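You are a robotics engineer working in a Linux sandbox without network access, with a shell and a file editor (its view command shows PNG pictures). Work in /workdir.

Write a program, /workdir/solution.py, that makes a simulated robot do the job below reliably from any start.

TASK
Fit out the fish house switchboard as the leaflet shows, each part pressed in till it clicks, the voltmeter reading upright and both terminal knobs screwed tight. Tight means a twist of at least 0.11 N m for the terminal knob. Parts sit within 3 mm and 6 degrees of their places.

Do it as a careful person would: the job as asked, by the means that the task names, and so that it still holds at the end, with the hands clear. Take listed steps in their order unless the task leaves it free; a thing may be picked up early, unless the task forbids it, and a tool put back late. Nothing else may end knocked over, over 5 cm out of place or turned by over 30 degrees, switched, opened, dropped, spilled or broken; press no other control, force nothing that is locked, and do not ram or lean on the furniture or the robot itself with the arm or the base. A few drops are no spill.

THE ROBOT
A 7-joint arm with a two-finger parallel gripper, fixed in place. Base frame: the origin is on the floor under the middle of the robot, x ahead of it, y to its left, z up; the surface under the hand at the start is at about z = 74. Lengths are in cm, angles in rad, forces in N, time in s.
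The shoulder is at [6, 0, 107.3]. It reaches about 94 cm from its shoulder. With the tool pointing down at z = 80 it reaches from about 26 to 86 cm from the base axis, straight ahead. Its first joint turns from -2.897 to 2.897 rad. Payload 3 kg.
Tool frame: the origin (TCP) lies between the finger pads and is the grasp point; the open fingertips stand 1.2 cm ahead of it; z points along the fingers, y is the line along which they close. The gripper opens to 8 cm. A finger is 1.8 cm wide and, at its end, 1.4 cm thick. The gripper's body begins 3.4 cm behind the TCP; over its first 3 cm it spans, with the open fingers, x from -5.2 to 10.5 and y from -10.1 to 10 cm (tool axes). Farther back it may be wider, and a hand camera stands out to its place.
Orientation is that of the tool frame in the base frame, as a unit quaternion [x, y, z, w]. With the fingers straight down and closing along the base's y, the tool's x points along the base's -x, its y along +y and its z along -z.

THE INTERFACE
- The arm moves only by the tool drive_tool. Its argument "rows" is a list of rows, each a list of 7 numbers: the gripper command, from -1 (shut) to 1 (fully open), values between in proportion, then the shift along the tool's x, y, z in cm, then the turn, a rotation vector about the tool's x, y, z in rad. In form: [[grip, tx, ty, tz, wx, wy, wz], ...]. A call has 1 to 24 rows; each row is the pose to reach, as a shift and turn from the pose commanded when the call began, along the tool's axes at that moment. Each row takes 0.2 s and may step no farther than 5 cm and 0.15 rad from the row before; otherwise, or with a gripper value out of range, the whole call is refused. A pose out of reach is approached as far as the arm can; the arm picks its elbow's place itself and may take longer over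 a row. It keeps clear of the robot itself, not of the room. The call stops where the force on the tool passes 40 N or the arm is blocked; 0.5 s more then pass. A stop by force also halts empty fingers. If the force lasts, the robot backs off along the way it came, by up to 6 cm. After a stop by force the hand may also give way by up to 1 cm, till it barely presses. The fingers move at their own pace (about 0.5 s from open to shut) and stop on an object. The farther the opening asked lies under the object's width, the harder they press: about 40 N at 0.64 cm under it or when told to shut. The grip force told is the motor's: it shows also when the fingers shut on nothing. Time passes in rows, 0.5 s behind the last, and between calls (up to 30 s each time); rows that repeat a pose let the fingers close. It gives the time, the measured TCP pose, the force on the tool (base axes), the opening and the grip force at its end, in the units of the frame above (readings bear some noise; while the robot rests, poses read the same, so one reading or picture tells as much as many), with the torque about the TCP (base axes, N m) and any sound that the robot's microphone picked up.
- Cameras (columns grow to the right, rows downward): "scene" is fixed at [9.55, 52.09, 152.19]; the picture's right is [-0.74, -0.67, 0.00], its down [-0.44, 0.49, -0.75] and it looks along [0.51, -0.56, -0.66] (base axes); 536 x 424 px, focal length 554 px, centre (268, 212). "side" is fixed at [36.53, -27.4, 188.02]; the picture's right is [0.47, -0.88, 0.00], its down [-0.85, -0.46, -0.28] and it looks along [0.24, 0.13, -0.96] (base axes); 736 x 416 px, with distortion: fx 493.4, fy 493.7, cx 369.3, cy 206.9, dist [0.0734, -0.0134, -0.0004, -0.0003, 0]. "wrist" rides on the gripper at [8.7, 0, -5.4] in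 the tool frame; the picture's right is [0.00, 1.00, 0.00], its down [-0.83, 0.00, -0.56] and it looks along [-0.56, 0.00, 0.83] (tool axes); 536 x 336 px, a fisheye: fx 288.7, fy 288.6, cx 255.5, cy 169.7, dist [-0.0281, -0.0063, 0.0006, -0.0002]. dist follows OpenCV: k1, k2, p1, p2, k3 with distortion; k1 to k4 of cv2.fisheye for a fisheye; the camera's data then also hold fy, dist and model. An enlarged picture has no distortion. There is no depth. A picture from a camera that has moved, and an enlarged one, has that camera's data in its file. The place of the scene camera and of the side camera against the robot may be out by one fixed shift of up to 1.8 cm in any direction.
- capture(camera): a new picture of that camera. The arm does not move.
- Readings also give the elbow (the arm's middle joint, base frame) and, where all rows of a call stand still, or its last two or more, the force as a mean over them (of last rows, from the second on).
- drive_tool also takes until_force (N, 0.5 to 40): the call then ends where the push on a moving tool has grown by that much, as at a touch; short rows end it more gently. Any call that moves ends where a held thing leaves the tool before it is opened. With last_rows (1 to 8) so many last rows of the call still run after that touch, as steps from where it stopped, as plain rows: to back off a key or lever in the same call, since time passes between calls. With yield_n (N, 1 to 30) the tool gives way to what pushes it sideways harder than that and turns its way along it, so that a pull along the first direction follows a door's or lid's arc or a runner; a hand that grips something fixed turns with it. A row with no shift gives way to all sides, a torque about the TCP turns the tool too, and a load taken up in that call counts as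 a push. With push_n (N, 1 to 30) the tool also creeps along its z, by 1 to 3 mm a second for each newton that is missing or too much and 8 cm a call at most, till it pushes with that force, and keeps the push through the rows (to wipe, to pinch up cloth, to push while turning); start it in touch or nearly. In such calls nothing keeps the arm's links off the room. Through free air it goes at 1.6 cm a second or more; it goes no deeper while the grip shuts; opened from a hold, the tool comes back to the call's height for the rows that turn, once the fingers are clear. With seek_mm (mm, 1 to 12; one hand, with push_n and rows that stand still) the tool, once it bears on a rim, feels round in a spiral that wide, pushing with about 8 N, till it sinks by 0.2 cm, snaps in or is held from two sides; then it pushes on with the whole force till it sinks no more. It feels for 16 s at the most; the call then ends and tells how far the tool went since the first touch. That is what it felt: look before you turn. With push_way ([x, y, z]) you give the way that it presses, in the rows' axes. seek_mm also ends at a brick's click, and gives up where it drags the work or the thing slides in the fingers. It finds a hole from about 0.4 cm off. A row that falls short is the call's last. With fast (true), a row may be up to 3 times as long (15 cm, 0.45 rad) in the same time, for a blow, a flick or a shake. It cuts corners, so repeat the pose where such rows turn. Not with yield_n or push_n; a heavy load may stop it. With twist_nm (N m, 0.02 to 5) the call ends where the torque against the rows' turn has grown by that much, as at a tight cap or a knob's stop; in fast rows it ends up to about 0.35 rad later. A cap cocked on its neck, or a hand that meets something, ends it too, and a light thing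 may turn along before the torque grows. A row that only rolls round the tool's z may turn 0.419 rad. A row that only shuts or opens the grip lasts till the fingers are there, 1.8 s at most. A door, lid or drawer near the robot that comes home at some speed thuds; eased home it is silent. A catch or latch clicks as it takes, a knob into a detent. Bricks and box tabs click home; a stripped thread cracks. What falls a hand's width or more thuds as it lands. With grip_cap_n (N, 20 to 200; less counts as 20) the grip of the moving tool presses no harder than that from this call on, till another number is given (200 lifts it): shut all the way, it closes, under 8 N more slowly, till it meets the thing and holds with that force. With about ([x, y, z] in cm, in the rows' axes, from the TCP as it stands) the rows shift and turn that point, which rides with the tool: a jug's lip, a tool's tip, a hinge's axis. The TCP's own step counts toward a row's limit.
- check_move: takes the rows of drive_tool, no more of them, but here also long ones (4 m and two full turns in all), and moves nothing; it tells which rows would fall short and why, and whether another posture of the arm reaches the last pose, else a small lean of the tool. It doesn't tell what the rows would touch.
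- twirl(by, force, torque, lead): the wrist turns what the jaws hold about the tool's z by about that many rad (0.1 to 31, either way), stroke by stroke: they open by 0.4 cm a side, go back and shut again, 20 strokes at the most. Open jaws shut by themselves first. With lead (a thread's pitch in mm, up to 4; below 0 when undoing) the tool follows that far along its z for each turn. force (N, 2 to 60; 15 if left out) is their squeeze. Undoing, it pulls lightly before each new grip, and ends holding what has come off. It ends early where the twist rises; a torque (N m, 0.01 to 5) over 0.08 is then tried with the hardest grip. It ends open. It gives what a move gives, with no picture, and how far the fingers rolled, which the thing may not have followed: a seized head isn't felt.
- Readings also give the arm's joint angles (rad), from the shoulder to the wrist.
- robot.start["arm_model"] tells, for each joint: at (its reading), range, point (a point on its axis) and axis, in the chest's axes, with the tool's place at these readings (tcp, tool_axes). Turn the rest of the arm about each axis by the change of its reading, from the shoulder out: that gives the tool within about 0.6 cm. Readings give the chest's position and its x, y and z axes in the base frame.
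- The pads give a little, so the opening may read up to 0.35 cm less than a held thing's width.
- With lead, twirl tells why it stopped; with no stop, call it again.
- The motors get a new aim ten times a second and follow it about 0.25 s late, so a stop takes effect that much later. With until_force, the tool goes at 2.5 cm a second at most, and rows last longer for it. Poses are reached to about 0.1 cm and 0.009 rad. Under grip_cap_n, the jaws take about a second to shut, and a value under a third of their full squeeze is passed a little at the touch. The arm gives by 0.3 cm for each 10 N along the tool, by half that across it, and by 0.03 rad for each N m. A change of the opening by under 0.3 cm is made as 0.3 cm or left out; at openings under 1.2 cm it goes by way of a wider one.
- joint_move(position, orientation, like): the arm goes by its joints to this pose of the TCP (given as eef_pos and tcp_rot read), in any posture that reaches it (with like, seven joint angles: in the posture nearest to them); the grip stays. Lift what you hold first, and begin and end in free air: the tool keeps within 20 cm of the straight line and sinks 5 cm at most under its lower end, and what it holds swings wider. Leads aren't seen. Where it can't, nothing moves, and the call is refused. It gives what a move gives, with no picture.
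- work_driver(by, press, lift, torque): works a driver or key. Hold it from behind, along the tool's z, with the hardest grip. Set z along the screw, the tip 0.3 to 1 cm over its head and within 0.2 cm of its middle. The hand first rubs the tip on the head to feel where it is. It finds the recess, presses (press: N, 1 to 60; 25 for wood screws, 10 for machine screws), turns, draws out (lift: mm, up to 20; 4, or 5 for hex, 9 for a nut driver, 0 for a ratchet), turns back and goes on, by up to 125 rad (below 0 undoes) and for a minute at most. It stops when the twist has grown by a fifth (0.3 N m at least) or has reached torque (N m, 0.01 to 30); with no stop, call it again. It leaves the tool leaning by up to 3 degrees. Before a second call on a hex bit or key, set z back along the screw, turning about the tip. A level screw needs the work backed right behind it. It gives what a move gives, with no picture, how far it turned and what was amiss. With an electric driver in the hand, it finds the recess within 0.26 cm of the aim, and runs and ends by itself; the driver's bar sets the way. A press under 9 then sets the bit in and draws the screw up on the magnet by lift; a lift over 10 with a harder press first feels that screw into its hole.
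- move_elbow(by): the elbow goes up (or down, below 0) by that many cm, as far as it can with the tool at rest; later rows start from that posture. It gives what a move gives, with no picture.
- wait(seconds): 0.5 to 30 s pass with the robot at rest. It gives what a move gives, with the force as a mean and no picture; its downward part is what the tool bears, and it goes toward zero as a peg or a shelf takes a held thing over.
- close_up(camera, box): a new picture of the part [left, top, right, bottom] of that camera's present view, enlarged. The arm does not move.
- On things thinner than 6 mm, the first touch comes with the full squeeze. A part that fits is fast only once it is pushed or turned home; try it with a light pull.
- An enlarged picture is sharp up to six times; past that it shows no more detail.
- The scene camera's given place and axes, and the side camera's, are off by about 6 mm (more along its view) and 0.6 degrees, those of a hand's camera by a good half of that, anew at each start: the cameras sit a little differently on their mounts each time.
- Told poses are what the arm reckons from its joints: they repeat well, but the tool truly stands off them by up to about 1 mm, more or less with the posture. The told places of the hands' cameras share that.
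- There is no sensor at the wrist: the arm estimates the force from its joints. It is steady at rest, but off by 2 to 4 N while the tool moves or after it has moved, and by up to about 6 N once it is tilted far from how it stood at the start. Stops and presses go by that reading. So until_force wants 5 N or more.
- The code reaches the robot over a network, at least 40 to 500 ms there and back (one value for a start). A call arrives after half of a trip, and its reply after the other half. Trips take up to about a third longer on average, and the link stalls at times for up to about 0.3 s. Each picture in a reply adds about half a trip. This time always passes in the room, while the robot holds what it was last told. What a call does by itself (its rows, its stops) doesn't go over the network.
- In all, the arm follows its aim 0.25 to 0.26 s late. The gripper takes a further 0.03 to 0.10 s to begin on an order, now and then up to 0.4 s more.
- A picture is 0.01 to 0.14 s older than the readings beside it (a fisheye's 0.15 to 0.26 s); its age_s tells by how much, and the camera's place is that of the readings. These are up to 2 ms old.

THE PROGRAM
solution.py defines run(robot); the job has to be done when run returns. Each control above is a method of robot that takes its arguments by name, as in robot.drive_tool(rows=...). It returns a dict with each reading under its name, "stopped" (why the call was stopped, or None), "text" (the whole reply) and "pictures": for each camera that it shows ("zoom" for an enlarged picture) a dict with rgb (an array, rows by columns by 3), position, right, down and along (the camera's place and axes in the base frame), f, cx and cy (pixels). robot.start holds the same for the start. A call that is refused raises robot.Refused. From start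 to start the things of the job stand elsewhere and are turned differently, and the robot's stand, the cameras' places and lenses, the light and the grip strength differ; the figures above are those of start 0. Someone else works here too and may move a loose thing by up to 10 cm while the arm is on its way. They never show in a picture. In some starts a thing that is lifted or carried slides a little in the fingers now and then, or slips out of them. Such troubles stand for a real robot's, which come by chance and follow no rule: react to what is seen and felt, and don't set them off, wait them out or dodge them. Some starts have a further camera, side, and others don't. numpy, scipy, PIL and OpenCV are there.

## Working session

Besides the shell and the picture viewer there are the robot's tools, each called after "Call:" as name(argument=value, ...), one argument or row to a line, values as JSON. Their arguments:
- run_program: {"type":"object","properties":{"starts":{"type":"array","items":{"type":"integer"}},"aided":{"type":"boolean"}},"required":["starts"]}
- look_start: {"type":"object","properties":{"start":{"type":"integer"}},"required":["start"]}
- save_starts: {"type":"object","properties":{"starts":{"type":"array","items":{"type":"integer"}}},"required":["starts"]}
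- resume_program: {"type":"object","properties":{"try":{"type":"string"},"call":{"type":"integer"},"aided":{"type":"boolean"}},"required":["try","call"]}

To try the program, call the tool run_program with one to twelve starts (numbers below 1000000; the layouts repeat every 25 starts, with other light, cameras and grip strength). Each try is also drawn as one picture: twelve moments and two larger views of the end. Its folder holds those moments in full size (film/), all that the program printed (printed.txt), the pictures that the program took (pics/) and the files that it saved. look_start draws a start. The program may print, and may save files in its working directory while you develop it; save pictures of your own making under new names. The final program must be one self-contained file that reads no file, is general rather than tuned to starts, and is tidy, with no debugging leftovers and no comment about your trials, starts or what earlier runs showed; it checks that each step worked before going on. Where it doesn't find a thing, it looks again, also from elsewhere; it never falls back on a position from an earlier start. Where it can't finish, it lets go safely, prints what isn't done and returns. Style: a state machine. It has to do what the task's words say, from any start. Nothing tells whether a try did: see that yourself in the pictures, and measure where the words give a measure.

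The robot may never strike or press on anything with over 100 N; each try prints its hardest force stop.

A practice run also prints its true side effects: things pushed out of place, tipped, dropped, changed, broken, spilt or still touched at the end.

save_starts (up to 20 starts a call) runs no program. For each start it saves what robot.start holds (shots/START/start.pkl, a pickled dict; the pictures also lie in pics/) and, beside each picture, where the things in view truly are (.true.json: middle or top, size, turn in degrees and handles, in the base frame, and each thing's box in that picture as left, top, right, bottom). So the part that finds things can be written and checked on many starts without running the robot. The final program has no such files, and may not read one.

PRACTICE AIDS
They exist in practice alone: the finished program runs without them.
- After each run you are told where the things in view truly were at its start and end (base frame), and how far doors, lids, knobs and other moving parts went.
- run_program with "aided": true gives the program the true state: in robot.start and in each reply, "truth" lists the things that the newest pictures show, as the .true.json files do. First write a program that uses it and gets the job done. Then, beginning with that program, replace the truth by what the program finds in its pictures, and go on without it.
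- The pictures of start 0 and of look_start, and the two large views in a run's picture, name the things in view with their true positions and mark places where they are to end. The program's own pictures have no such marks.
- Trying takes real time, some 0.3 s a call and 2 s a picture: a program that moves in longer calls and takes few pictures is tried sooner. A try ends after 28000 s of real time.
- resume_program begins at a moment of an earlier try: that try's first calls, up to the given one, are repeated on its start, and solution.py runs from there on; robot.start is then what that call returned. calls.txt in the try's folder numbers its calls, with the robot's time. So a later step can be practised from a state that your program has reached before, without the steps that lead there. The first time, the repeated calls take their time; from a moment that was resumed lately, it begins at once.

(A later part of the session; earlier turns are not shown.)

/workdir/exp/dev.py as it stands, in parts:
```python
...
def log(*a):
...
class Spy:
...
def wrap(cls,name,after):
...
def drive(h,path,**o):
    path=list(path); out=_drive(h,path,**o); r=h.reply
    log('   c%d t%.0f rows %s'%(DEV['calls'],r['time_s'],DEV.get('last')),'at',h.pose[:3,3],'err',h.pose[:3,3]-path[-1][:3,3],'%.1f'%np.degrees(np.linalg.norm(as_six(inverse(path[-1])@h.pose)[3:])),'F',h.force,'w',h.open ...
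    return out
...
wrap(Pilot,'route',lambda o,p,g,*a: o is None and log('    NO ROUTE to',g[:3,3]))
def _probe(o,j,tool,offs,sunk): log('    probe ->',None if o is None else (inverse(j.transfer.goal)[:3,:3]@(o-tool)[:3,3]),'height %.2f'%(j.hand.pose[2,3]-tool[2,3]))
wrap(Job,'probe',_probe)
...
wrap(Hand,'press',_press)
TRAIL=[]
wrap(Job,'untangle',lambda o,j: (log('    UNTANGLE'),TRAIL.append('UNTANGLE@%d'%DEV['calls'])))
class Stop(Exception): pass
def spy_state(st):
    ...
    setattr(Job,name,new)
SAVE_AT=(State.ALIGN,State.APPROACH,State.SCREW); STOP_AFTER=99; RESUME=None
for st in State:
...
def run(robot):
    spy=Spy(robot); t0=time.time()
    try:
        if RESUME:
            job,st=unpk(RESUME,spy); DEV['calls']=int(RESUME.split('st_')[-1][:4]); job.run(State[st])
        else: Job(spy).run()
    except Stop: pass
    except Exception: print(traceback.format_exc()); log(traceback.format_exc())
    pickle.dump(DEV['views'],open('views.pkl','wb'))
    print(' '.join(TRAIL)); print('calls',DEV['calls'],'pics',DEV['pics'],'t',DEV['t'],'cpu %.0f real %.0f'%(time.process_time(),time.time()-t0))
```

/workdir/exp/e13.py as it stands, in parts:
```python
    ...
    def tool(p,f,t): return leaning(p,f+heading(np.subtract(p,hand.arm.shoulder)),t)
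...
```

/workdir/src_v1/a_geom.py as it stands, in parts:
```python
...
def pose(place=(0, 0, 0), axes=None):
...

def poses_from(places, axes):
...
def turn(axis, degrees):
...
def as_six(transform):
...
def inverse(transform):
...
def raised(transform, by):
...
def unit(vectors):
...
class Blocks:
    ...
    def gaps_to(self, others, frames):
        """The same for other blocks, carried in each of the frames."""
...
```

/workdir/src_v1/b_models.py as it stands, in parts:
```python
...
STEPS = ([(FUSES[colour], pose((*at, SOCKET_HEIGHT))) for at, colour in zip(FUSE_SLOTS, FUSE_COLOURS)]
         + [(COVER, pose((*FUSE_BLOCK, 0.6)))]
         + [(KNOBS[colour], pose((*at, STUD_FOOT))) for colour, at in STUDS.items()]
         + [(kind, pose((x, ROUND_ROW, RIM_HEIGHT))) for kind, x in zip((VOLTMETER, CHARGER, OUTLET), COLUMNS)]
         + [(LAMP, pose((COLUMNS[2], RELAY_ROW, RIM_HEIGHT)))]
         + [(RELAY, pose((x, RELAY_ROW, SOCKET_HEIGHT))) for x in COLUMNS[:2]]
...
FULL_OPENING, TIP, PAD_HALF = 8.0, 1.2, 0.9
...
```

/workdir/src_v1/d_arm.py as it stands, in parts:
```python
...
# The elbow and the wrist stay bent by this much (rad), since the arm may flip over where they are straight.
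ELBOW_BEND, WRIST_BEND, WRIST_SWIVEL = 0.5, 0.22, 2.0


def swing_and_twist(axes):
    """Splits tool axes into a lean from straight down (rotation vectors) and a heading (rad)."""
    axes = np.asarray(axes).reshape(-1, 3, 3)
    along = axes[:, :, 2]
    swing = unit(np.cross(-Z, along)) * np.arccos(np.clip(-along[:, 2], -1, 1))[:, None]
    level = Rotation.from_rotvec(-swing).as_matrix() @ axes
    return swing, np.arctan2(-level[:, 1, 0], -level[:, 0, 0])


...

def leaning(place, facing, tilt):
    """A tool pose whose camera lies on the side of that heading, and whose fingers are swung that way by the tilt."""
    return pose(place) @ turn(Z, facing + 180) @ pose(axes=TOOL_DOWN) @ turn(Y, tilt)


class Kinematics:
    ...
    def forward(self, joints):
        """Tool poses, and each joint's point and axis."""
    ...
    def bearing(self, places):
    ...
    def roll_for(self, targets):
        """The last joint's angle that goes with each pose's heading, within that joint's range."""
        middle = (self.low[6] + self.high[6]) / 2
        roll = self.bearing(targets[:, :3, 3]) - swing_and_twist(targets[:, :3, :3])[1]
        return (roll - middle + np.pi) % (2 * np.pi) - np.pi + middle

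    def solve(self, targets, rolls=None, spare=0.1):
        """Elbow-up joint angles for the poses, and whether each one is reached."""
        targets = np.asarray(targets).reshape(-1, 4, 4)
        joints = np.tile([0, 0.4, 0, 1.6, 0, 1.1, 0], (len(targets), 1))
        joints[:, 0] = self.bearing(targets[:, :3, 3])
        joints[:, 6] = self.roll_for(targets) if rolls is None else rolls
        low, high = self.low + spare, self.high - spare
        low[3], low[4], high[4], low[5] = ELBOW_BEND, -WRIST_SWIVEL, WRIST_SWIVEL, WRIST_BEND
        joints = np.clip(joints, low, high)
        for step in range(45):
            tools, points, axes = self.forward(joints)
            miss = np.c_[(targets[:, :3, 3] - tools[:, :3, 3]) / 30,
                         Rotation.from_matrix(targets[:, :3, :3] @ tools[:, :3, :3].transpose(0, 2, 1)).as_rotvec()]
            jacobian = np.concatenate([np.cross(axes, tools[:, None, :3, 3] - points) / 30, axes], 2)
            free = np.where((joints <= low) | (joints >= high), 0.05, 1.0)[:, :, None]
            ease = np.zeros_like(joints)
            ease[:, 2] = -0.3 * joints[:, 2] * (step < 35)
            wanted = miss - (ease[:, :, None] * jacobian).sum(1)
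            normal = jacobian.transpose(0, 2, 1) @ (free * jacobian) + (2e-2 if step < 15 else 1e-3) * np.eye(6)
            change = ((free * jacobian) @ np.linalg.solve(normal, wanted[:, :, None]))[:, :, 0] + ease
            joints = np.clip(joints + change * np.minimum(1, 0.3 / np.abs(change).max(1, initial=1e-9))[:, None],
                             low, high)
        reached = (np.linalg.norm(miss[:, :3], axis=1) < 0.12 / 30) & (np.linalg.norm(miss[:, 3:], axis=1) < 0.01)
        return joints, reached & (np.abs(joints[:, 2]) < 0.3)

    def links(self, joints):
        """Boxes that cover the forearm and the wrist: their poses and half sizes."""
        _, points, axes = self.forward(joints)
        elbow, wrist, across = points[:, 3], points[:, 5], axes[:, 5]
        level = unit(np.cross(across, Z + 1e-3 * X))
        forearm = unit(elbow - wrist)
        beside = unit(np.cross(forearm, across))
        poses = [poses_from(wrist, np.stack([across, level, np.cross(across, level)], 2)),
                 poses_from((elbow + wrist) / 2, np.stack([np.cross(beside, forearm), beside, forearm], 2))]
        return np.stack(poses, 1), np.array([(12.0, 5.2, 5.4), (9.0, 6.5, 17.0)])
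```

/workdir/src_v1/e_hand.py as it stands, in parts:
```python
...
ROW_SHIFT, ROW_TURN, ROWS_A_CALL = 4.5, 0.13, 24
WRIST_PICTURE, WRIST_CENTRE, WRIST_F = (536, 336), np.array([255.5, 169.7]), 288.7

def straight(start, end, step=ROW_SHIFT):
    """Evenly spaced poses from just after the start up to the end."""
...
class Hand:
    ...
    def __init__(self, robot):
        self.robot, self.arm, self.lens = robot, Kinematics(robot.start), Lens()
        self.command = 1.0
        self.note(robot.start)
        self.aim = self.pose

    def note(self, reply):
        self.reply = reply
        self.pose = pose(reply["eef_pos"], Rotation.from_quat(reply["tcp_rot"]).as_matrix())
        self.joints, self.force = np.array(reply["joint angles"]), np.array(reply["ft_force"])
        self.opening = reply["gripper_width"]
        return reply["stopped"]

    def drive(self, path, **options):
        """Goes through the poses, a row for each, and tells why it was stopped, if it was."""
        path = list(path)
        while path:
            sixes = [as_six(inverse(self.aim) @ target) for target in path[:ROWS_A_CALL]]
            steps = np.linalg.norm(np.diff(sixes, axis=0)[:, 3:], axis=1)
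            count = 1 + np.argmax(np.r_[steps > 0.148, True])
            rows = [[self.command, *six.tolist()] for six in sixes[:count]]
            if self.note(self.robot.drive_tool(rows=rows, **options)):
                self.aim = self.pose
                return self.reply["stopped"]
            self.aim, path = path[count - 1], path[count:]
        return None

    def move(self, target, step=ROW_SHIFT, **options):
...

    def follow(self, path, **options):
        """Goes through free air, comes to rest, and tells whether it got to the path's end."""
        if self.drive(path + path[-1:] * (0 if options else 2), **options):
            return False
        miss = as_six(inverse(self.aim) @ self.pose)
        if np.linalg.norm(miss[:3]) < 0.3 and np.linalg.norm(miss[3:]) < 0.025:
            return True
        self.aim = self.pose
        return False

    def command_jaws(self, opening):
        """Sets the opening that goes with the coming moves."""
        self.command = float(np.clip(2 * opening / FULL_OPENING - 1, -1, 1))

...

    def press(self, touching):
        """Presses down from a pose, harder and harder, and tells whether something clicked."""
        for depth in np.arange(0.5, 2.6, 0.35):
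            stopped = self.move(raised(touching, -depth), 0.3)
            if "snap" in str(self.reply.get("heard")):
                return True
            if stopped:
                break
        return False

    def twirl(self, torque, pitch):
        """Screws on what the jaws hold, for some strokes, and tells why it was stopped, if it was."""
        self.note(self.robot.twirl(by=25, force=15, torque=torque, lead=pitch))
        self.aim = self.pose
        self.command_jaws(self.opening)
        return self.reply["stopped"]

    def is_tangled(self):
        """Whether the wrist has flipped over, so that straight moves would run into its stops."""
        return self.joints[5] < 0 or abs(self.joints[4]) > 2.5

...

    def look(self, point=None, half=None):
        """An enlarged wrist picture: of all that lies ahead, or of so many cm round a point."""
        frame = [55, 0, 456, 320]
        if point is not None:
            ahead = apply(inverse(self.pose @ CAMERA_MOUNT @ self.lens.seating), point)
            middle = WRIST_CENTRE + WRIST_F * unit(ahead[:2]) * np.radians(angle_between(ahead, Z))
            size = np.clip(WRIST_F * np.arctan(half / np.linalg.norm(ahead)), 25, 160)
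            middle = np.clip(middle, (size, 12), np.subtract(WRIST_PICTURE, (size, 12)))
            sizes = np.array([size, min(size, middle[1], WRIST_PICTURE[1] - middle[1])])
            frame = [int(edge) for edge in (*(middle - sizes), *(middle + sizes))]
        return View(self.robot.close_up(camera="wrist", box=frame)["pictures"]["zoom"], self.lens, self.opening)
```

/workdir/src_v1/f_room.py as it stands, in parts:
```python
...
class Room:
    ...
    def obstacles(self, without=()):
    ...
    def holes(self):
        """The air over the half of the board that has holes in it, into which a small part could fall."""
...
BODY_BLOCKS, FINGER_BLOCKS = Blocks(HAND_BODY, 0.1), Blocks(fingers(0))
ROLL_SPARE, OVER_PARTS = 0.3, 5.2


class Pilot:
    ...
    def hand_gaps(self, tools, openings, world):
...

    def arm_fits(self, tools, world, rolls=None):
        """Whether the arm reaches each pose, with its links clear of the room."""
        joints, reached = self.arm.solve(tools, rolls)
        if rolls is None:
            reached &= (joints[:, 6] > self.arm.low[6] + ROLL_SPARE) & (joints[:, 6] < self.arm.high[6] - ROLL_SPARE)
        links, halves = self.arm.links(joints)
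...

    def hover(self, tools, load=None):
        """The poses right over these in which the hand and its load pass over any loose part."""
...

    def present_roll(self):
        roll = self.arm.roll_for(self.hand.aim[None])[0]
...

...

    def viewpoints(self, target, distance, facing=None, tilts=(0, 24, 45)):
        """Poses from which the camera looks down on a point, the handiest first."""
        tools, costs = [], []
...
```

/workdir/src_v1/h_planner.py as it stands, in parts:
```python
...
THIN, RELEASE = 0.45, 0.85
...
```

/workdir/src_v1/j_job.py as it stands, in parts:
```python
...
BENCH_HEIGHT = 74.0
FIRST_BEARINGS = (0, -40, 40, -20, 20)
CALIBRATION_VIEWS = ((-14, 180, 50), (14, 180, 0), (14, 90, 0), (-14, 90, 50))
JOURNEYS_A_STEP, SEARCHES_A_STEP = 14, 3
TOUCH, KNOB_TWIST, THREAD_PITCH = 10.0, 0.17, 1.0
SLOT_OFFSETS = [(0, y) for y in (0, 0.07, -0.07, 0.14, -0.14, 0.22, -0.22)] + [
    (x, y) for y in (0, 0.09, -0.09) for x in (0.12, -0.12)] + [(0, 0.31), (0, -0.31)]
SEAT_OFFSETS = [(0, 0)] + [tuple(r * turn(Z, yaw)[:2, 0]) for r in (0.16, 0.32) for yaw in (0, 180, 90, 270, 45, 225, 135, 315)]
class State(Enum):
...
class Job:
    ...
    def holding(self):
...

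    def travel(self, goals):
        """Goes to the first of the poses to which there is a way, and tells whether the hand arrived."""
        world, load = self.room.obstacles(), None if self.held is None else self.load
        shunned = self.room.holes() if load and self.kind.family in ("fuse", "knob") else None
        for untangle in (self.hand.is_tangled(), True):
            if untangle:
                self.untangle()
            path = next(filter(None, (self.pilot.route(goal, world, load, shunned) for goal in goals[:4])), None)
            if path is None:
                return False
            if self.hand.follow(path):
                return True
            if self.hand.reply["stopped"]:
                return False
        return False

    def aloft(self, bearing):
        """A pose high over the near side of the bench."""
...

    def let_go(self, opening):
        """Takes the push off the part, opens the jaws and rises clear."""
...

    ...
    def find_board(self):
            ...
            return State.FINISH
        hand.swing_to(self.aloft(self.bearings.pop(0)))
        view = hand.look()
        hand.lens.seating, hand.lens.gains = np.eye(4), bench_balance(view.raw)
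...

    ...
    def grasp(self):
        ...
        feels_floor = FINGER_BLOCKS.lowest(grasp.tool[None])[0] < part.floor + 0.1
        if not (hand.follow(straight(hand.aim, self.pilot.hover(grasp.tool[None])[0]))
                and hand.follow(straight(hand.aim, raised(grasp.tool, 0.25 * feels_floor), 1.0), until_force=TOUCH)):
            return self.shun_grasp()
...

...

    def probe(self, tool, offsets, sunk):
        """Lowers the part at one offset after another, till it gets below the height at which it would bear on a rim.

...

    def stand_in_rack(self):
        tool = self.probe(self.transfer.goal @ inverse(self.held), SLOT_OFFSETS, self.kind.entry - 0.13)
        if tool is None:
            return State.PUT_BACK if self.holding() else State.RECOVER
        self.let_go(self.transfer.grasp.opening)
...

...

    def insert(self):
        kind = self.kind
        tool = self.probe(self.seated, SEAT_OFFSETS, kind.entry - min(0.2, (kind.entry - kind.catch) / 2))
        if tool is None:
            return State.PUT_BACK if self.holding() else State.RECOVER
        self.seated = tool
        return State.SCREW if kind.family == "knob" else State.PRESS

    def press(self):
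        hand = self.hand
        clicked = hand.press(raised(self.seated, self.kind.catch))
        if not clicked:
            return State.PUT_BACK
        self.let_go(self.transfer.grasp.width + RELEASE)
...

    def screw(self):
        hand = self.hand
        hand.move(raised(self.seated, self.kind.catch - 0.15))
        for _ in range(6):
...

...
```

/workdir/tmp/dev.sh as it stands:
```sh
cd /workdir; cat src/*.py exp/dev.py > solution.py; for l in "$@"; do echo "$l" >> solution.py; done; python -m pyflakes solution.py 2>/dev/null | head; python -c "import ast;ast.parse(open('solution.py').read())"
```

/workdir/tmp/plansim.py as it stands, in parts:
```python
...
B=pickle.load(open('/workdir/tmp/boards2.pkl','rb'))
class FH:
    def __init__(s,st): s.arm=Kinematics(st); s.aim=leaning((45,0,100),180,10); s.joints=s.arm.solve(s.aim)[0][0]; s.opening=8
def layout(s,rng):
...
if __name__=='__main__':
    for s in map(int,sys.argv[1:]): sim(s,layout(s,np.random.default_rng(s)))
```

```bash
cd /workdir && python - <<'EOF'
import re
def sub(path, a, b, new):
    s=open(path).read(); i=s.index(a); j=s.index(b,i) if b else len(s); open(path,'w').write(s[:i]+new+s[j:])
def rep(path, a, new):
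    s=open(path).read(); assert s.count(a)==1,(a,s.count(a)); open(path,'w').write(s.replace(a,new))

# ---- arm
sub('src/d_arm.py','def swing_and_twist','def leaning','''def twist_of(axes):
    """The heading (rad) that tool axes have once their lean from straight down is taken out."""
    along = axes[:, :, 2]
    lean = unit(np.cross(-Z, along)) * np.arccos(np.clip(-along[:, 2], -1, 1))[:, None]
    level = Rotation.from_rotvec(-lean).as_matrix() @ axes
    return np.arctan2(-level[:, 1, 0], -level[:, 0, 0])


''')
rep('src/d_arm.py','swing_and_twist(targets[:, :3, :3])[1]','twist_of(targets[:, :3, :3])')
sub('src/d_arm.py','    def solve(','        low[3]','''    def solve(self, targets, near=None):
        """Elbow-up joint angles for the poses, near given ones if there are any, and whether each pose is reached."""
        targets = np.asarray(targets).reshape(-1, 4, 4)
        if near is None:
            near = np.tile([0, 0.4, 0, 1.6, 0, 1.1, 0], (len(targets), 1))
            near[:, 0], near[:, 6] = self.bearing(targets[:, :3, 3]), self.roll_for(targets)
        low, high = self.low + 0.1, self.high - 0.1
''')
rep('src/d_arm.py','joints = np.clip(joints, low, high)\n        for','joints = np.clip(np.broadcast_to(near, (len(targets), 7)), low, high)\n        for')
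rep('src/d_arm.py','    def links(','''    @staticmethod
    def sweep(stops):
        """Closely spaced joint angles on the way from each set of joint angles to the next."""
        return np.vstack([np.linspace(a, b, 3 + int(np.linalg.norm((b - a) * LEVERS) / 2.5))
                          for a, b in zip(stops, stops[1:])])

    def links(''')
rep('src/d_arm.py','0.5, 0.22, 2.0\n','0.5, 0.22, 2.0\nLEVERS = np.array([75, 75, 40, 55, 22, 25, 12])\n')

# ---- hand
sub('src/e_hand.py','    def note(','    def drive(','''    def note(self, reply):
        self.reply = reply
        self.pose = pose(reply["eef_pos"], Rotation.from_quat(reply["tcp_rot"]).as_matrix())
        self.joints, self.force = np.array(reply["joint angles"]), np.array(reply["ft_force"])
        self.opening = reply["gripper_width"]
        self.clicked |= "snap" in str(reply.get("heard"))
        self.steady = False
        return reply["stopped"]

''')
rep('src/e_hand.py','self.command = 1.0\n','self.command, self.clicked = 1.0, False\n')
sub('src/e_hand.py','    def follow(','    def command_jaws','''    def arrived(self):
        miss = as_six(inverse(self.aim) @ self.pose)
        if self.reply["stopped"] or np.linalg.norm(miss[:3]) > 0.4 or np.linalg.norm(miss[3:]) > 0.025:
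            self.aim = self.pose
            return False
        return True

    def glide_to(self, target, step=ROW_SHIFT, **options):
        """Goes straight through free air, and tells whether it got there."""
        self.move(target, step, **options)
        return self.arrived()

    def swing_to(self, target, joints):
        """Goes by the joints through free air, and tells whether it got there."""
        if abs((self.command + 1) * FULL_OPENING / 2 - self.opening) > 0.4 and self.command > -1:
            self.drive([self.aim])
        self.note(self.robot.joint_move(position=target[:3, 3].tolist(), like=joints.tolist(),
                                        orientation=Rotation.from_matrix(target[:3, :3]).as_quat().tolist()))
        self.aim = target
        return self.arrived()

''')
sub('src/e_hand.py','    def press(','    def twirl','''    def sink(self, lowest):
        """Pushes down lightly, giving way to the sides, as long as the hand sinks and is over a height."""
        before = np.inf
        while lowest < self.pose[2, 3] < before - 0.05:
            before = self.pose[2, 3]
            self.move(pose((*SIDE_GIVE * self.force[:2], before - 0.65 - self.aim[2, 3])) @ self.aim, 0.3)

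    def press(self):
        """Presses down harder and harder, giving way to the sides, and tells whether something clicked."""
        touching, slant = pose(self.pose[:3, 3], self.aim[:3, :3]), np.zeros(2)
        for depth, step in PRESSES:
            if not self.clicked and not self.move(pose((*slant * depth, -depth)) @ touching, step):
                slant += SIDE_GIVE * self.force[:2] / depth
        return self.clicked

''')
sub('src/e_hand.py','    def is_tangled','    def look(','')
rep('src/e_hand.py','        frame = [55','        if not self.steady:\n            self.note(self.robot.wait(seconds=0.5))\n            self.steady = True\n        frame = [55')
rep('src/e_hand.py','WRIST_PICTURE, WRIST_CENTRE, WRIST_F =','''SIDE_GIVE = 0.016

# A press goes by these depths under the touch and steps for a row. The last one is brisk, to outrun the force stop.
PRESSES = [(0.6, 0.3), (1.0, 0.3), (1.35, 0.3), (1.7, 0.3), (2.0, 0.3), (2.9, 1.0)]
WRIST_PICTURE, WRIST_CENTRE, WRIST_F =''')

# ---- pilot
sub('src/f_room.py','    def arm_fits','    def hover','''    def links_clear(self, joints, world):
        links, halves = self.arm.links(joints)
        return (world.gaps(links, halves) > 0.8) & (links[:, 0, 2, 3] - halves[0, 2] > self.room.bench + 1)

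    def arm_fits(self, tools, world):
        """Whether the arm reaches each pose, with its links clear of the room."""
        joints, reached = self.arm.solve(tools)
        reached &= (joints[:, 6] > self.arm.low[6] + ROLL_SPARE) & (joints[:, 6] < self.arm.high[6] - ROLL_SPARE)
        return reached & self.links_clear(joints, world)

''')
sub('src/f_room.py','    def present_roll','    def viewpoints','''    def ways_to(self, goal):
        """Lists of stops, each a pose with its joint angles, the shortest list first.

        The first stop lies right over the hand and the last right over the goal. One more may bow the way to a side.
        """
        arm, start = self.arm, self.hand.aim
        tops = min(start[2, 3], goal[2, 3]) + np.array(LIFTS)
        ups, overs = (np.array([raised(end, max(0, top - end[2, 3])) for top in tops]) for end in (start, goal))
        (firsts, _), (lasts, reached) = arm.solve(ups, self.hand.joints), arm.solve(overs)
        means, aside = (firsts + lasts) / 2, unit(np.cross(Z, (goal - start)[:3, 3]))
        ways = [(LIFTS[i], [(ups[i], firsts[i]), (overs[i], lasts[i])]) for i in np.flatnonzero(reached)]
        halfway = (ups[:, :3, 3] + overs[:, :3, 3]) / 2
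        middles = np.concatenate([poses_from(halfway + bulge * aside, arm.forward(means)[0][:, :3, :3]) for bulge in BULGES])
        between, passed = arm.solve(middles, np.tile(means, (len(BULGES), 1)))
        for k in np.flatnonzero(passed & np.tile(reached, len(BULGES))):
            bulge, i = BULGES[k // len(LIFTS)], k % len(LIFTS)
            ways.append((LIFTS[i] + 5 + 0.3 * abs(bulge),
                         [(ups[i], firsts[i]), (middles[k], between[k]), (overs[i], lasts[i])]))
        return [stops for _, stops in sorted(ways, key=lambda way: way[0])]

    def keeps_near_line(self, stops):
        """Whether each swing stays as near to the straight line as the robot asks for."""
        for (start, first), (end, last) in zip(stops, stops[1:]):
            places = self.arm.forward(np.linspace(first, last, 9))[0][:, :3, 3]
            if (np.linalg.norm(places - np.linspace(start[:3, 3], end[:3, 3], 9), axis=1).max() > 16
                    or places[:, 2].min() < min(start[2, 3], end[2, 3]) - 4):
                return False
        return True

    def route(self, goal, world, load=None, shunned=None):
        """The stops on a short clear way to the goal, or None. The load also keeps out of the shunned blocks."""
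        ways, opening = self.ways_to(goal), self.hand.opening
        for margin in (1.2, 0.4):
            for stops in ways:
                joints = self.arm.sweep([angles for _, angles in stops])
                tools = self.arm.forward(joints)[0]
                lowest = min(blocks.lowest(tools).min() for blocks in (FINGER_BLOCKS, BODY_BLOCKS, load) if blocks)
                if lowest < self.room.bench + OVER_PARTS - 0.7:
                    continue
                gaps = self.hand_gaps(tools, opening, world)
                if load:
                    gaps = np.minimum(gaps, world.gaps_to(load, tools))
                if load and shunned and margin > 1:
                    gaps = np.minimum(gaps, shunned.gaps_to(load, tools) + margin)
                if gaps.min() >= margin and self.links_clear(joints, world).all() and self.keeps_near_line(stops):
                    return stops
        return None

    def efforts(self, tools, start=None):
        """How much of a journey it is to each pose, roughly in seconds."""
        start = self.hand.aim if start is None else start
        return (np.abs(self.arm.roll_for(tools) - self.arm.roll_for(start[None])) * 1.5
                + np.arccos(np.clip(tools[:, :3, 2] @ start[:3, 2], -1, 1))
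                + np.linalg.norm(tools[:, :3, 3] - start[:3, 3], axis=1) / 22)

''')
rep('src/f_room.py','ROLL_SPARE, OVER_PARTS = 0.3, 5.2\n','ROLL_SPARE, OVER_PARTS = 0.3, 5.2\nLIFTS, BULGES = (0, 2, 4, 7, 11, 16, 23), (0, 6, -6, 12, -12, 20, -20, 30, -30)\n')

# ---- job
sub('src/j_job.py','    def travel(','    def let_go','''    def travel(self, goals):
        """Goes to the first of the poses to which there is a way, and tells whether the hand arrived."""
        hand, world, load = self.hand, self.room.obstacles(), None if self.held is None else self.load
        shunned = self.room.holes() if load and self.kind.family in ("fuse", "knob") else None
        for goal in goals[:4]:
            stops = self.pilot.route(goal, world, load, shunned)
            if stops:
                up, over = stops[0][0], stops[-1][0]
                return ((up[2, 3] <= hand.aim[2, 3] or hand.glide_to(up))
                        and all(hand.swing_to(*stop) for stop in stops[1:])
                        and (over[2, 3] <= goal[2, 3] or hand.glide_to(goal)))
        return False

''')
rep('src/j_job.py','        hand.swing_to(self.aloft(self.bearings.pop(0)))\n','''        aloft = pose(hand.arm.shoulder * (1, 1, 0)) @ turn(Z, self.bearings.pop(0)) @ FIRST_VIEW
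        hand.swing_to(aloft, hand.arm.solve(aloft)[0][0])
''')
rep('src/j_job.py','FIRST_BEARINGS = (0, -40, 40, -20, 20)\n','FIRST_VIEW, FIRST_BEARINGS = leaning((37, 0, BENCH_HEIGHT + 32), 180, 10), (0, -40, 40, -20, 20)\n')
rep('src/j_job.py','''hand.follow(straight(hand.aim, self.pilot.hover(grasp.tool[None])[0]))
                and hand.follow(straight(hand.aim, raised(grasp.tool, 0.25 * feels_floor), 1.0), until_force=TOUCH)):''','''hand.glide_to(self.pilot.hover(grasp.tool[None])[0])
                and hand.glide_to(raised(grasp.tool, 0.25 * feels_floor), 1.0, until_force=TOUCH)):''')
sub('src/j_job.py','    def probe(','    def stand_in_rack','''    def probe(self, tool, offsets):
        """Lowers the part at one offset after another, and tells whether it sank in instead of bearing on a rim."""
        hand, kind = self.hand, self.kind
        for offset in offsets:
            trial = pose(self.transfer.goal[:3, :2] @ offset) @ tool
            clear = raised(trial, kind.entry + 0.3)
            rising = [raised(hand.aim, max(0, clear[2, 3] - hand.aim[2, 3]))]
            hand.drive(rising + [clear] * 2 + straight(clear, raised(trial, kind.entry - 0.5), 0.2))
            if not self.holding():
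                break
            if hand.pose[2, 3] - tool[2, 3] < kind.entry - 0.06:
                hand.sink(tool[2, 3] + kind.catch + 0.08)
            if hand.pose[2, 3] - tool[2, 3] < kind.catch + min(0.3, (kind.entry - kind.catch) / 2):
                return True
        return False

''')
rep('src/j_job.py','''        tool = self.probe(self.transfer.goal @ inverse(self.held), SLOT_OFFSETS, self.kind.entry - 0.13)
        if tool is None:
''','''        self.hand.look(self.transfer.goal[:3, 3], 5)
        if not self.probe(self.transfer.goal @ inverse(self.held), SLOT_OFFSETS):
''')
sub('src/j_job.py','    def insert(','    def screw(','''    def insert(self):
        self.hand.clicked = False
        if not self.probe(self.seated, SEAT_OFFSETS):
            return State.PUT_BACK if self.holding() else State.RECOVER
        return State.SCREW if self.kind.family == "knob" else State.PRESS

    def press(self):
        if not self.hand.press():
            return State.PUT_BACK
        self.let_go(self.transfer.grasp.width + RELEASE)
        return State.CHECK

''')
rep('src/j_job.py','hand.move(raised(self.seated, self.kind.catch - 0.15))','hand.move(raised(hand.aim, hand.pose[2, 3] - hand.aim[2, 3] - 0.15))')

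# ---- dev
sub('exp/dev.py','def _probe','TRAIL=[]','''def _probe(o,j,tool,offs): log('    probe ->',o,(inverse(j.transfer.goal)[:3,:3]@(j.hand.pose-tool)[:3,3]))
wrap(Job,'probe',_probe)
def _swing(o,h,t,q): log('   c%d t%.0f swing'%(DEV['calls'],h.reply['time_s']),'at',h.pose[:3,3],'err',h.pose[:3,3]-t[:3,3],'q',h.joints.round(1),'dq %.2f'%np.abs(q-h.joints).max(),'w',h.opening,h.reply.get('heard',''),h.reply['stopped'] or '')
wrap(Hand,'swing_to',_swing)
def _press(o,j): log('    press ->',o.name)
wrap(Job,'press',_press)
''')
rep('exp/dev.py',"wrap(Job,'untangle',lambda o,j: (log('    UNTANGLE'),TRAIL.append('UNTANGLE@%d'%DEV['calls'])))\n",'')
rep('exp/dev.py',"*(['q',h.joints.round(1),'dq',(h.arm.solve(h.pose,h.joints[6:])[0][0]-h.joints).round(1)[[2,4,5]]] if len(path)>7 else [])","*(['M',np.array(r['ft_torque'])] if h.force[2]>8 else [])")
rep('exp/dev.py',"    spy=Spy(robot); t0=time.time()\n","    spy=Spy(robot); t0=time.time()\n    STEPS[:]=STEPS[FIRST:]+STEPS[:FIRST]\n")
rep('exp/dev.py',"STOP_AFTER=99;","STOP_AFTER=99; FIRST=0;")
EOF
cd tmp; sed -i 's/        if p is None: log.append(.NOROUTE.)/        if p is None: log.append("NOROUTE")\n        else: ST[(len(p),int(p[0][0][2,3]>h.aim[2,3]),int(p[-1][0][2,3]>T[2,3]))]+=1/; s/^class FH/ST=Counter()\nclass FH/; s/    for s in map(int,sys.argv\[1:\]): sim(s,layout(s,np.random.default_rng(s)))/&\n    print(ST)/' plansim.py; export OMP_NUM_THREADS=1; (python plansim.py 1 8 > o1.txt 2>&1 &) ; python plansim.py 9 18; sleep 3; cat o1.txt
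```

```text
9 n=40 cpu 18 max 0.7 be.ra52.bo. be15.ra52.bo. be15~.ra52.bo. be.ra52.bo. be.ra52.bo. be~.ra52.bo. be15.bo. bo. bo. bo. bo. bo. be48.bo. be52.bo. be.be52.bo. be52.bo. be52.bo. be15.be52.be15.bo.
18 n=43 cpu 22 max 1.6 be15.ra52.bo. be~.ra52.bo. ra52.bo. be.ra52.bo. be15.ra52.bo. Cbe~.be15.ra52.bo. bo. bo. be48.bo. bo. bo. bo. be15.bo. be15.be52.be15.bo. be.be52.bo. be15.be52.be15.bo. be52.bo. be30.be48.bo.
Counter({(2, 1, 1): 96, (2, 0, 0): 53, (2, 0, 1): 10, (2, 1, 0): 4, (3, 1, 1): 3})
1 n=47 cpu 25 max 1.6 be.ra52.bo. be15.ra52.bo. be15~.ra52.bo. be~.ra52.bo. be~.ra52.bo. be15.ra52.bo. be15.bo. bo. be15.bo. be15.bo. bo. bo. be~.be52.bo. be52.be15.bo. be15.be52.be15.bo. be15~.be48.bo. be15~.be52.bo. be15.be52.be15.bo.
```

```bash
cd /workdir && cat tmp/o1.txt; python - <<'EOF'
def rep(path, a, new):
    s=open(path).read(); assert s.count(a)==1,(a,s.count(a)); open(path,'w').write(s.replace(a,new))
rep('src/e_hand.py','''        if abs((self.command + 1) * FULL_OPENING / 2 - self.opening) > 0.4 and self.command > -1:
''','''        if self.asked > 0 and abs(self.asked - self.opening) > 0.4:
''')
rep('src/e_hand.py','self.command, self.clicked = 1.0, False','self.asked, self.clicked = FULL_OPENING, False')
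rep('src/e_hand.py','[self.command, *six.tolist()]','[2 * self.asked / FULL_OPENING - 1, *six.tolist()]')
rep('src/e_hand.py','self.command = float(np.clip(2 * opening / FULL_OPENING - 1, -1, 1))','self.asked = float(np.clip(opening, 0, FULL_OPENING))')
rep('src/f_room.py','self.ways_to(goal), self.hand.opening','self.ways_to(goal), max(self.hand.opening, self.hand.asked)')
rep('tmp/plansim.py','s.opening=8','s.opening=8; s.asked=0')
EOF
cat > /workdir/tmp/ed.py <<'EOF'
def sub(path, a, b, new):
    path='/workdir/'+path; s=open(path).read(); i=s.index(a); j=s.index(b,i) if b else len(s); open(path,'w').write(s[:i]+new+s[j:])
def rep(path, a, new):
    path='/workdir/'+path; s=open(path).read(); assert s.count(a)==1,(a,s.count(a)); open(path,'w').write(s.replace(a,new))
EOF
sh tmp/dev.sh FIRST=9 STOP_AFTER=11; cd tmp; export OMP_NUM_THREADS=1; nohup python plansim.py $(seq 0 24) > o1.txt 2>&1 &
```

```text
1 n=47 cpu 25 max 1.6 be.ra52.bo. be15.ra52.bo. be15~.ra52.bo. be~.ra52.bo. be~.ra52.bo. be15.ra52.bo. be15.bo. bo. be15.bo. be15.bo. bo. bo. be~.be52.bo. be52.be15.bo. be15.be52.be15.bo. be15~.be48.bo. be15~.be52.bo. be15.be52.be15.bo.
8 n=40 cpu 21 max 1.5 be15.ra52.bo. be15~.ra52.bo. ra52.bo. ra52.bo. be30~.ra52.bo. be15.ra52.bo. bo. bo. be15.bo. be15.bo. bo. bo. be~.be48.bo. be52.bo. NOROUTE be30~.be52.bo. be.be52.bo. be52.bo. be15.be52.bo.
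Counter({(2, 1, 1): 94, (2, 0, 0): 50, (2, 0, 1): 21, (2, 1, 0): 5, (3, 1, 1): 3})
```

Call:
run_program(
  starts=[1,5,19,8],
)

```text
start 1: the program ran to its end; ended at 990 s after 760 calls; force stops 0; side effects: none; picture: runs/022_start1/film.png
truly, at the start (base frame, cm): flat fuse middle [60.1, -34.9, 74.2], turned 24.0 degrees; flat fuse middle [67.1, -10.4, 74.2], turned -131.0 degrees; flat fuse middle [47.9, -9.9, 74.2], turned -61.0 degrees; flat fuse middle [76.5, -1.5, 74.2], turned 57.0 degrees; flat fuse middle [48.1, 6.5, 74.2], turned -35.0 degrees; flat fuse middle [74.1, -13.4, 74.2], turned -121.0 degrees; fuse cover middle [46.0, -1.8, 75.2], turned 21.0 degrees; cube relay middle [35.5, 27.1, 75.4], turned -123.0 degrees; cube relay middle [48.6, 11.5, 75.4], turned 24.0 degrees; rocker switch middle [73.1, 48.0, 75.2], turned -75.0 degrees; rocker switch middle [73.0, 30.0, 75.2], turned 4.0 degrees; rocker switch middle [48.5, 17.0, 75.2], turned 9.0 degrees; voltmeter middle [80.3, 39.7, 75.8], turned 154.0 degrees; usb charger middle [42.8, 35.1, 75.8], turned 167.0 degrees; power outlet middle [52.5, 32.1, 75.8], turned -92.0 degrees; dome lamp middle [76.7, 10.1, 75.7], turned 99.0 degrees
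truly, at the end (base frame, cm): flat fuse middle [60.1, -34.9, 74.2], turned 24.0 degrees; flat fuse middle [67.1, -10.4, 74.2], turned -131.0 degrees; flat fuse middle [47.9, -9.9, 74.2], turned -61.0 degrees; flat fuse middle [76.5, -1.5, 74.2], turned 57.0 degrees; flat fuse middle [48.1, 6.5, 74.2], turned -35.0 degrees; flat fuse middle [74.1, -13.4, 74.2], turned -121.0 degrees; fuse cover middle [46.0, -1.8, 75.2], turned 21.0 degrees; cube relay middle [64.0, 19.5, 80.3], turned -90.0 degrees; cube relay middle [64.0, 13.8, 80.3], turned -90.0 degrees; rocker switch middle [51.2, 28.1, 75.6], turned -88.0 degrees; rocker switch middle [73.0, 30.0, 75.2], turned 4.0 degrees; rocker switch middle [43.1, 24.2, 75.2], turned 8.0 degrees; voltmeter middle [69.8, 19.5, 77.7], turned -90.0 degrees; usb charger middle [69.8, 13.8, 77.7], turned 90.0 degrees; power outlet middle [69.8, 8.1, 77.7], turned -129.0 degrees; dome lamp middle [64.0, 8.1, 78.2], turned 124.0 degrees
Not fitted: green rocker
Not fitted: blue rocker
Not fitted: red rocker
Not fitted: red fuse
Not fitted: yellow fuse
Not fitted: blue fuse
Not fitted: red fuse
Not fitted: yellow fuse
Not fitted: blue fuse
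Not fitted: fuse cover
Not fitted: red knob
Not fitted: black knob
be bo [1] bo [2] bo [3] be be bo [4] be be bo [5] be be be bo [6] be be be bo INSERT>PUT_BACK@444 be be bo INSERT>PUT_BACK@530 be bo INSERT>PUT_BACK@603 be bo INSERT>PUT_BACK@675 be bo INSERT>PUT_BACK@750 be CHOOSE>FINISH@758
calls 760 pics 66 t 990.0 cpu 47 real 946

start 5: the program ran to its end; ended at 535 s after 415 calls; force stops 0; side effects: none; picture: runs/022_start5/film.png
truly, at the start (base frame, cm): flat fuse middle [42.8, 8.5, 74.2], turned -144.0 degrees; flat fuse middle [56.6, -22.3, 74.2], turned 134.0 degrees; flat fuse middle [43.9, 17.4, 74.2], turned -9.0 degrees; flat fuse middle [41.0, -8.6, 74.2], turned 129.0 degrees; flat fuse middle [88.6, -14.6, 74.2], turned 159.0 degrees; flat fuse middle [65.8, -25.5, 74.2], turned -11.0 degrees; fuse cover middle [76.2, -1.5, 75.2], turned 114.0 degrees; cube relay middle [71.4, 49.3, 75.4], turned 89.0 degrees; cube relay middle [38.8, 37.8, 75.4], turned 8.0 degrees; rocker switch middle [47.4, 36.0, 75.2], turned -74.0 degrees; rocker switch middle [46.2, 48.9, 75.2], turned 17.0 degrees; rocker switch middle [48.0, 58.1, 75.2], turned 165.0 degrees; voltmeter middle [48.7, 26.1, 75.8], turned -6.0 degrees; usb charger middle [61.7, 40.8, 75.8], turned -128.0 degrees; power outlet middle [73.3, 57.6, 75.8], turned 51.0 degrees; dome lamp middle [73.2, 43.1, 75.7], turned 127.0 degrees
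truly, at the end (base frame, cm): flat fuse middle [42.8, 8.5, 74.2], turned -144.0 degrees; flat fuse middle [56.6, -22.3, 74.2], turned 134.0 degrees; flat fuse middle [43.9, 17.4, 74.2], turned -9.0 degrees; flat fuse middle [41.0, -8.6, 74.2], turned 129.0 degrees; flat fuse middle [88.6, -14.6, 74.2], turned 159.0 degrees; flat fuse middle [65.8, -25.5, 74.2], turned -11.0 degrees; fuse cover middle [76.2, -1.5, 75.2], turned 114.0 degrees; cube relay middle [38.9, 54.1, 75.8], turned 0.0 degrees; cube relay middle [64.0, 29.5, 80.3], turned -90.0 degrees; rocker switch middle [47.4, 36.0, 75.2], turned -74.0 degrees; rocker switch middle [46.2, 48.9, 75.2], turned 17.0 degrees; rocker switch middle [48.0, 58.1, 75.2], turned 165.0 degrees; voltmeter middle [69.8, 29.5, 77.7], turned -90.0 degrees; usb charger middle [69.8, 23.8, 77.7], turned -90.0 degrees; power outlet middle [69.8, 18.1, 77.7], turned 8.0 degrees; dome lamp middle [64.0, 18.1, 78.2], turned 125.0 degrees
Not fitted: relay
Not fitted: green rocker
Not fitted: blue rocker
Not fitted: red rocker
Not fitted: red fuse
Not fitted: yellow fuse
Not fitted: blue fuse
Not fitted: red fuse
Not fitted: yellow fuse
Not fitted: blue fuse
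Not fitted: fuse cover
Not fitted: red knob
Not fitted: black knob
bo [1] bo [2] be bo [3] be be bo [4] be be bo [5] be be CARRY>RECOVER@280 RECOVER>SURVEY@280 RECOVER>SURVEY@297 RECOVER>SURVEY@314 RECOVER>SURVEY@331 APPROACH>SURVEY@340 be be bo ALIGN>PUT_BACK@390 be SET_DOWN>PUT_BACK@394 be SET_DOWN>PUT_BACK@398 be SET_DOWN>PUT_BACK@402 be SET_DOWN>PUT_BACK@406 PUT_BACK>RECOVER@407 RECOVER>FINISH@410
calls 412 pics 67 t 535.0 cpu 49 real 504

start 19: the program ran to its end; ended at 538 s after 341 calls; force stops 0; side effects: none; picture: runs/022_start19/film.png
truly, at the start (base frame, cm): flat fuse middle [55.6, 28.8, 74.2], turned 60.0 degrees; flat fuse middle [71.3, 4.1, 74.2], turned -53.0 degrees; flat fuse middle [68.1, -3.8, 74.2], turned 109.0 degrees; flat fuse middle [48.4, -11.9, 74.2], turned -23.0 degrees; flat fuse middle [50.3, 26.2, 74.2], turned 33.0 degrees; flat fuse middle [50.0, 20.1, 74.2], turned 61.0 degrees; fuse cover middle [84.3, 4.8, 75.2], turned -34.0 degrees; cube relay middle [40.4, 40.1, 75.4], turned 121.0 degrees; cube relay middle [46.3, 64.3, 75.4], turned -129.0 degrees; rocker switch middle [57.4, 47.1, 75.2], turned 109.0 degrees; rocker switch middle [48.0, 56.2, 75.2], turned 63.0 degrees; rocker switch middle [57.1, 23.5, 75.2], turned 165.0 degrees; voltmeter middle [85.0, 32.1, 75.8], turned 23.0 degrees; usb charger middle [73.0, 51.1, 75.8], turned -140.0 degrees; power outlet middle [60.0, 66.9, 75.8], turned -151.0 degrees; dome lamp middle [63.1, 54.8, 75.7], turned 90.0 degrees
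truly, at the end (base frame, cm): flat fuse middle [55.6, 28.8, 74.2], turned 60.0 degrees; flat fuse middle [71.3, 4.1, 74.2], turned -53.0 degrees; flat fuse middle [68.1, -3.8, 74.2], turned 109.0 degrees; flat fuse middle [48.4, -11.9, 74.2], turned -23.0 degrees; flat fuse middle [50.3, 26.2, 74.2], turned 33.0 degrees; flat fuse middle [50.0, 20.1, 74.2], turned 61.0 degrees; fuse cover middle [84.3, 4.8, 75.2], turned -34.0 degrees; cube relay middle [40.4, 40.2, 75.4], turned 118.0 degrees; cube relay middle [46.3, 64.3, 75.4], turned -129.0 degrees; rocker switch middle [57.4, 47.1, 75.2], turned 109.0 degrees; rocker switch middle [48.0, 56.2, 75.2], turned 63.0 degrees; rocker switch middle [57.1, 23.5, 75.2], turned 165.0 degrees; voltmeter middle [74.8, 39.5, 77.7], turned -90.0 degrees; usb charger middle [74.8, 33.8, 77.7], turned -90.0 degrees; power outlet middle [74.8, 28.1, 77.7], turned 164.0 degrees; dome lamp middle [69.0, 28.1, 78.2], turned -140.0 degrees
Not fitted: relay
Not fitted: relay
Not fitted: green rocker
Not fitted: blue rocker
Not fitted: red rocker
Not fitted: red fuse
Not fitted: yellow fuse
Not fitted: blue fuse
Not fitted: red fuse
Not fitted: yellow fuse
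Not fitted: blue fuse
Not fitted: fuse cover
Not fitted: red knob
Not fitted: black knob
be bo [1] be bo [2] be bo [3] be bo [4] RECOVER>SURVEY@230 RECOVER>SURVEY@247 RECOVER>SURVEY@264 RECOVER>SURVEY@281 RECOVER>SURVEY@298 RECOVER>SURVEY@315 RECOVER>FINISH@332
calls 334 pics 61 t 537.5 cpu 48 real 477

start 8: the program ran to its end; ended at 1365 s after 1020 calls; force stops 0; side effects: none; picture: runs/022_start8/film.png
truly, at the start (base frame, cm): flat fuse middle [37.1, -8.9, 74.2], turned 153.0 degrees; flat fuse middle [87.8, -24.7, 74.2], turned -71.0 degrees; flat fuse middle [78.4, -22.0, 74.2], turned -170.0 degrees; flat fuse middle [39.5, -0.8, 74.2], turned -3.0 degrees; flat fuse middle [48.0, 0.4, 74.2], turned 9.0 degrees; flat fuse middle [48.9, 13.3, 74.2], turned -118.0 degrees; fuse cover middle [68.9, -26.7, 75.2], turned 14.0 degrees; cube relay middle [54.1, 32.5, 75.4], turned -100.0 degrees; cube relay middle [77.8, 48.6, 75.4], turned 107.0 degrees; rocker switch middle [74.4, 36.9, 75.2], turned -105.0 degrees; rocker switch middle [35.2, 38.5, 75.2], turned -48.0 degrees; rocker switch middle [46.1, 19.0, 75.2], turned 140.0 degrees; voltmeter middle [84.2, 30.3, 75.8], turned 150.0 degrees; usb charger middle [42.4, 32.1, 75.8], turned -177.0 degrees; power outlet middle [65.9, 42.5, 75.8], turned 81.0 degrees; dome lamp middle [78.4, 21.8, 75.7], turned 106.0 degrees
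truly, at the end (base frame, cm): flat fuse middle [37.1, -8.9, 74.2], turned 153.0 degrees; flat fuse middle [87.8, -24.7, 74.2], turned -71.0 degrees; flat fuse middle [78.4, -22.0, 74.2], turned -170.0 degrees; flat fuse middle [39.5, -0.8, 74.2], turned -3.0 degrees; flat fuse middle [48.0, 0.4, 74.2], turned 9.0 degrees; flat fuse middle [48.9, 13.3, 74.2], turned -118.0 degrees; fuse cover middle [68.9, -26.7, 75.2], turned 14.0 degrees; cube relay middle [64.0, 19.5, 80.3], turned -90.0 degrees; cube relay middle [64.0, 13.8, 80.3], turned -90.0 degrees; rocker switch middle [58.0, 19.5, 78.2], turned -90.0 degrees; rocker switch middle [51.1, 28.1, 75.6], turned -48.0 degrees; rocker switch middle [46.1, 19.0, 75.2], turned 140.0 degrees; voltmeter middle [69.8, 19.5, 77.7], turned -90.0 degrees; usb charger middle [69.8, 13.8, 77.7], turned 90.0 degrees; power outlet middle [69.8, 8.1, 77.7], turned 44.0 degrees; dome lamp middle [64.0, 8.1, 78.2], turned 142.0 degrees
Not fitted: blue rocker
Not fitted: red rocker
Not fitted: red fuse
Not fitted: yellow fuse
Not fitted: blue fuse
Not fitted: red fuse
Not fitted: yellow fuse
Not fitted: blue fuse
Not fitted: fuse cover
Not fitted: red knob
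Not fitted: black knob
be bo [1] bo [2] bo [3] be be bo [4] be bo [5] be be bo [6] APPROACH>SURVEY@293 be be bo INSERT>PUT_BACK@403 be bo [7] be bo INSERT>PUT_BACK@537 be bo INSERT>PUT_BACK@616 be bo INSERT>PUT_BACK@697 be bo INSERT>PUT_BACK@774 be bo INSERT>PUT_BACK@852 be bo INSERT>PUT_BACK@930 be bo INSERT>PUT_BACK@1009 be CHOOSE>FINISH@1018
calls 1020 pics 72 t 1365.4 cpu 49 real 1278
```

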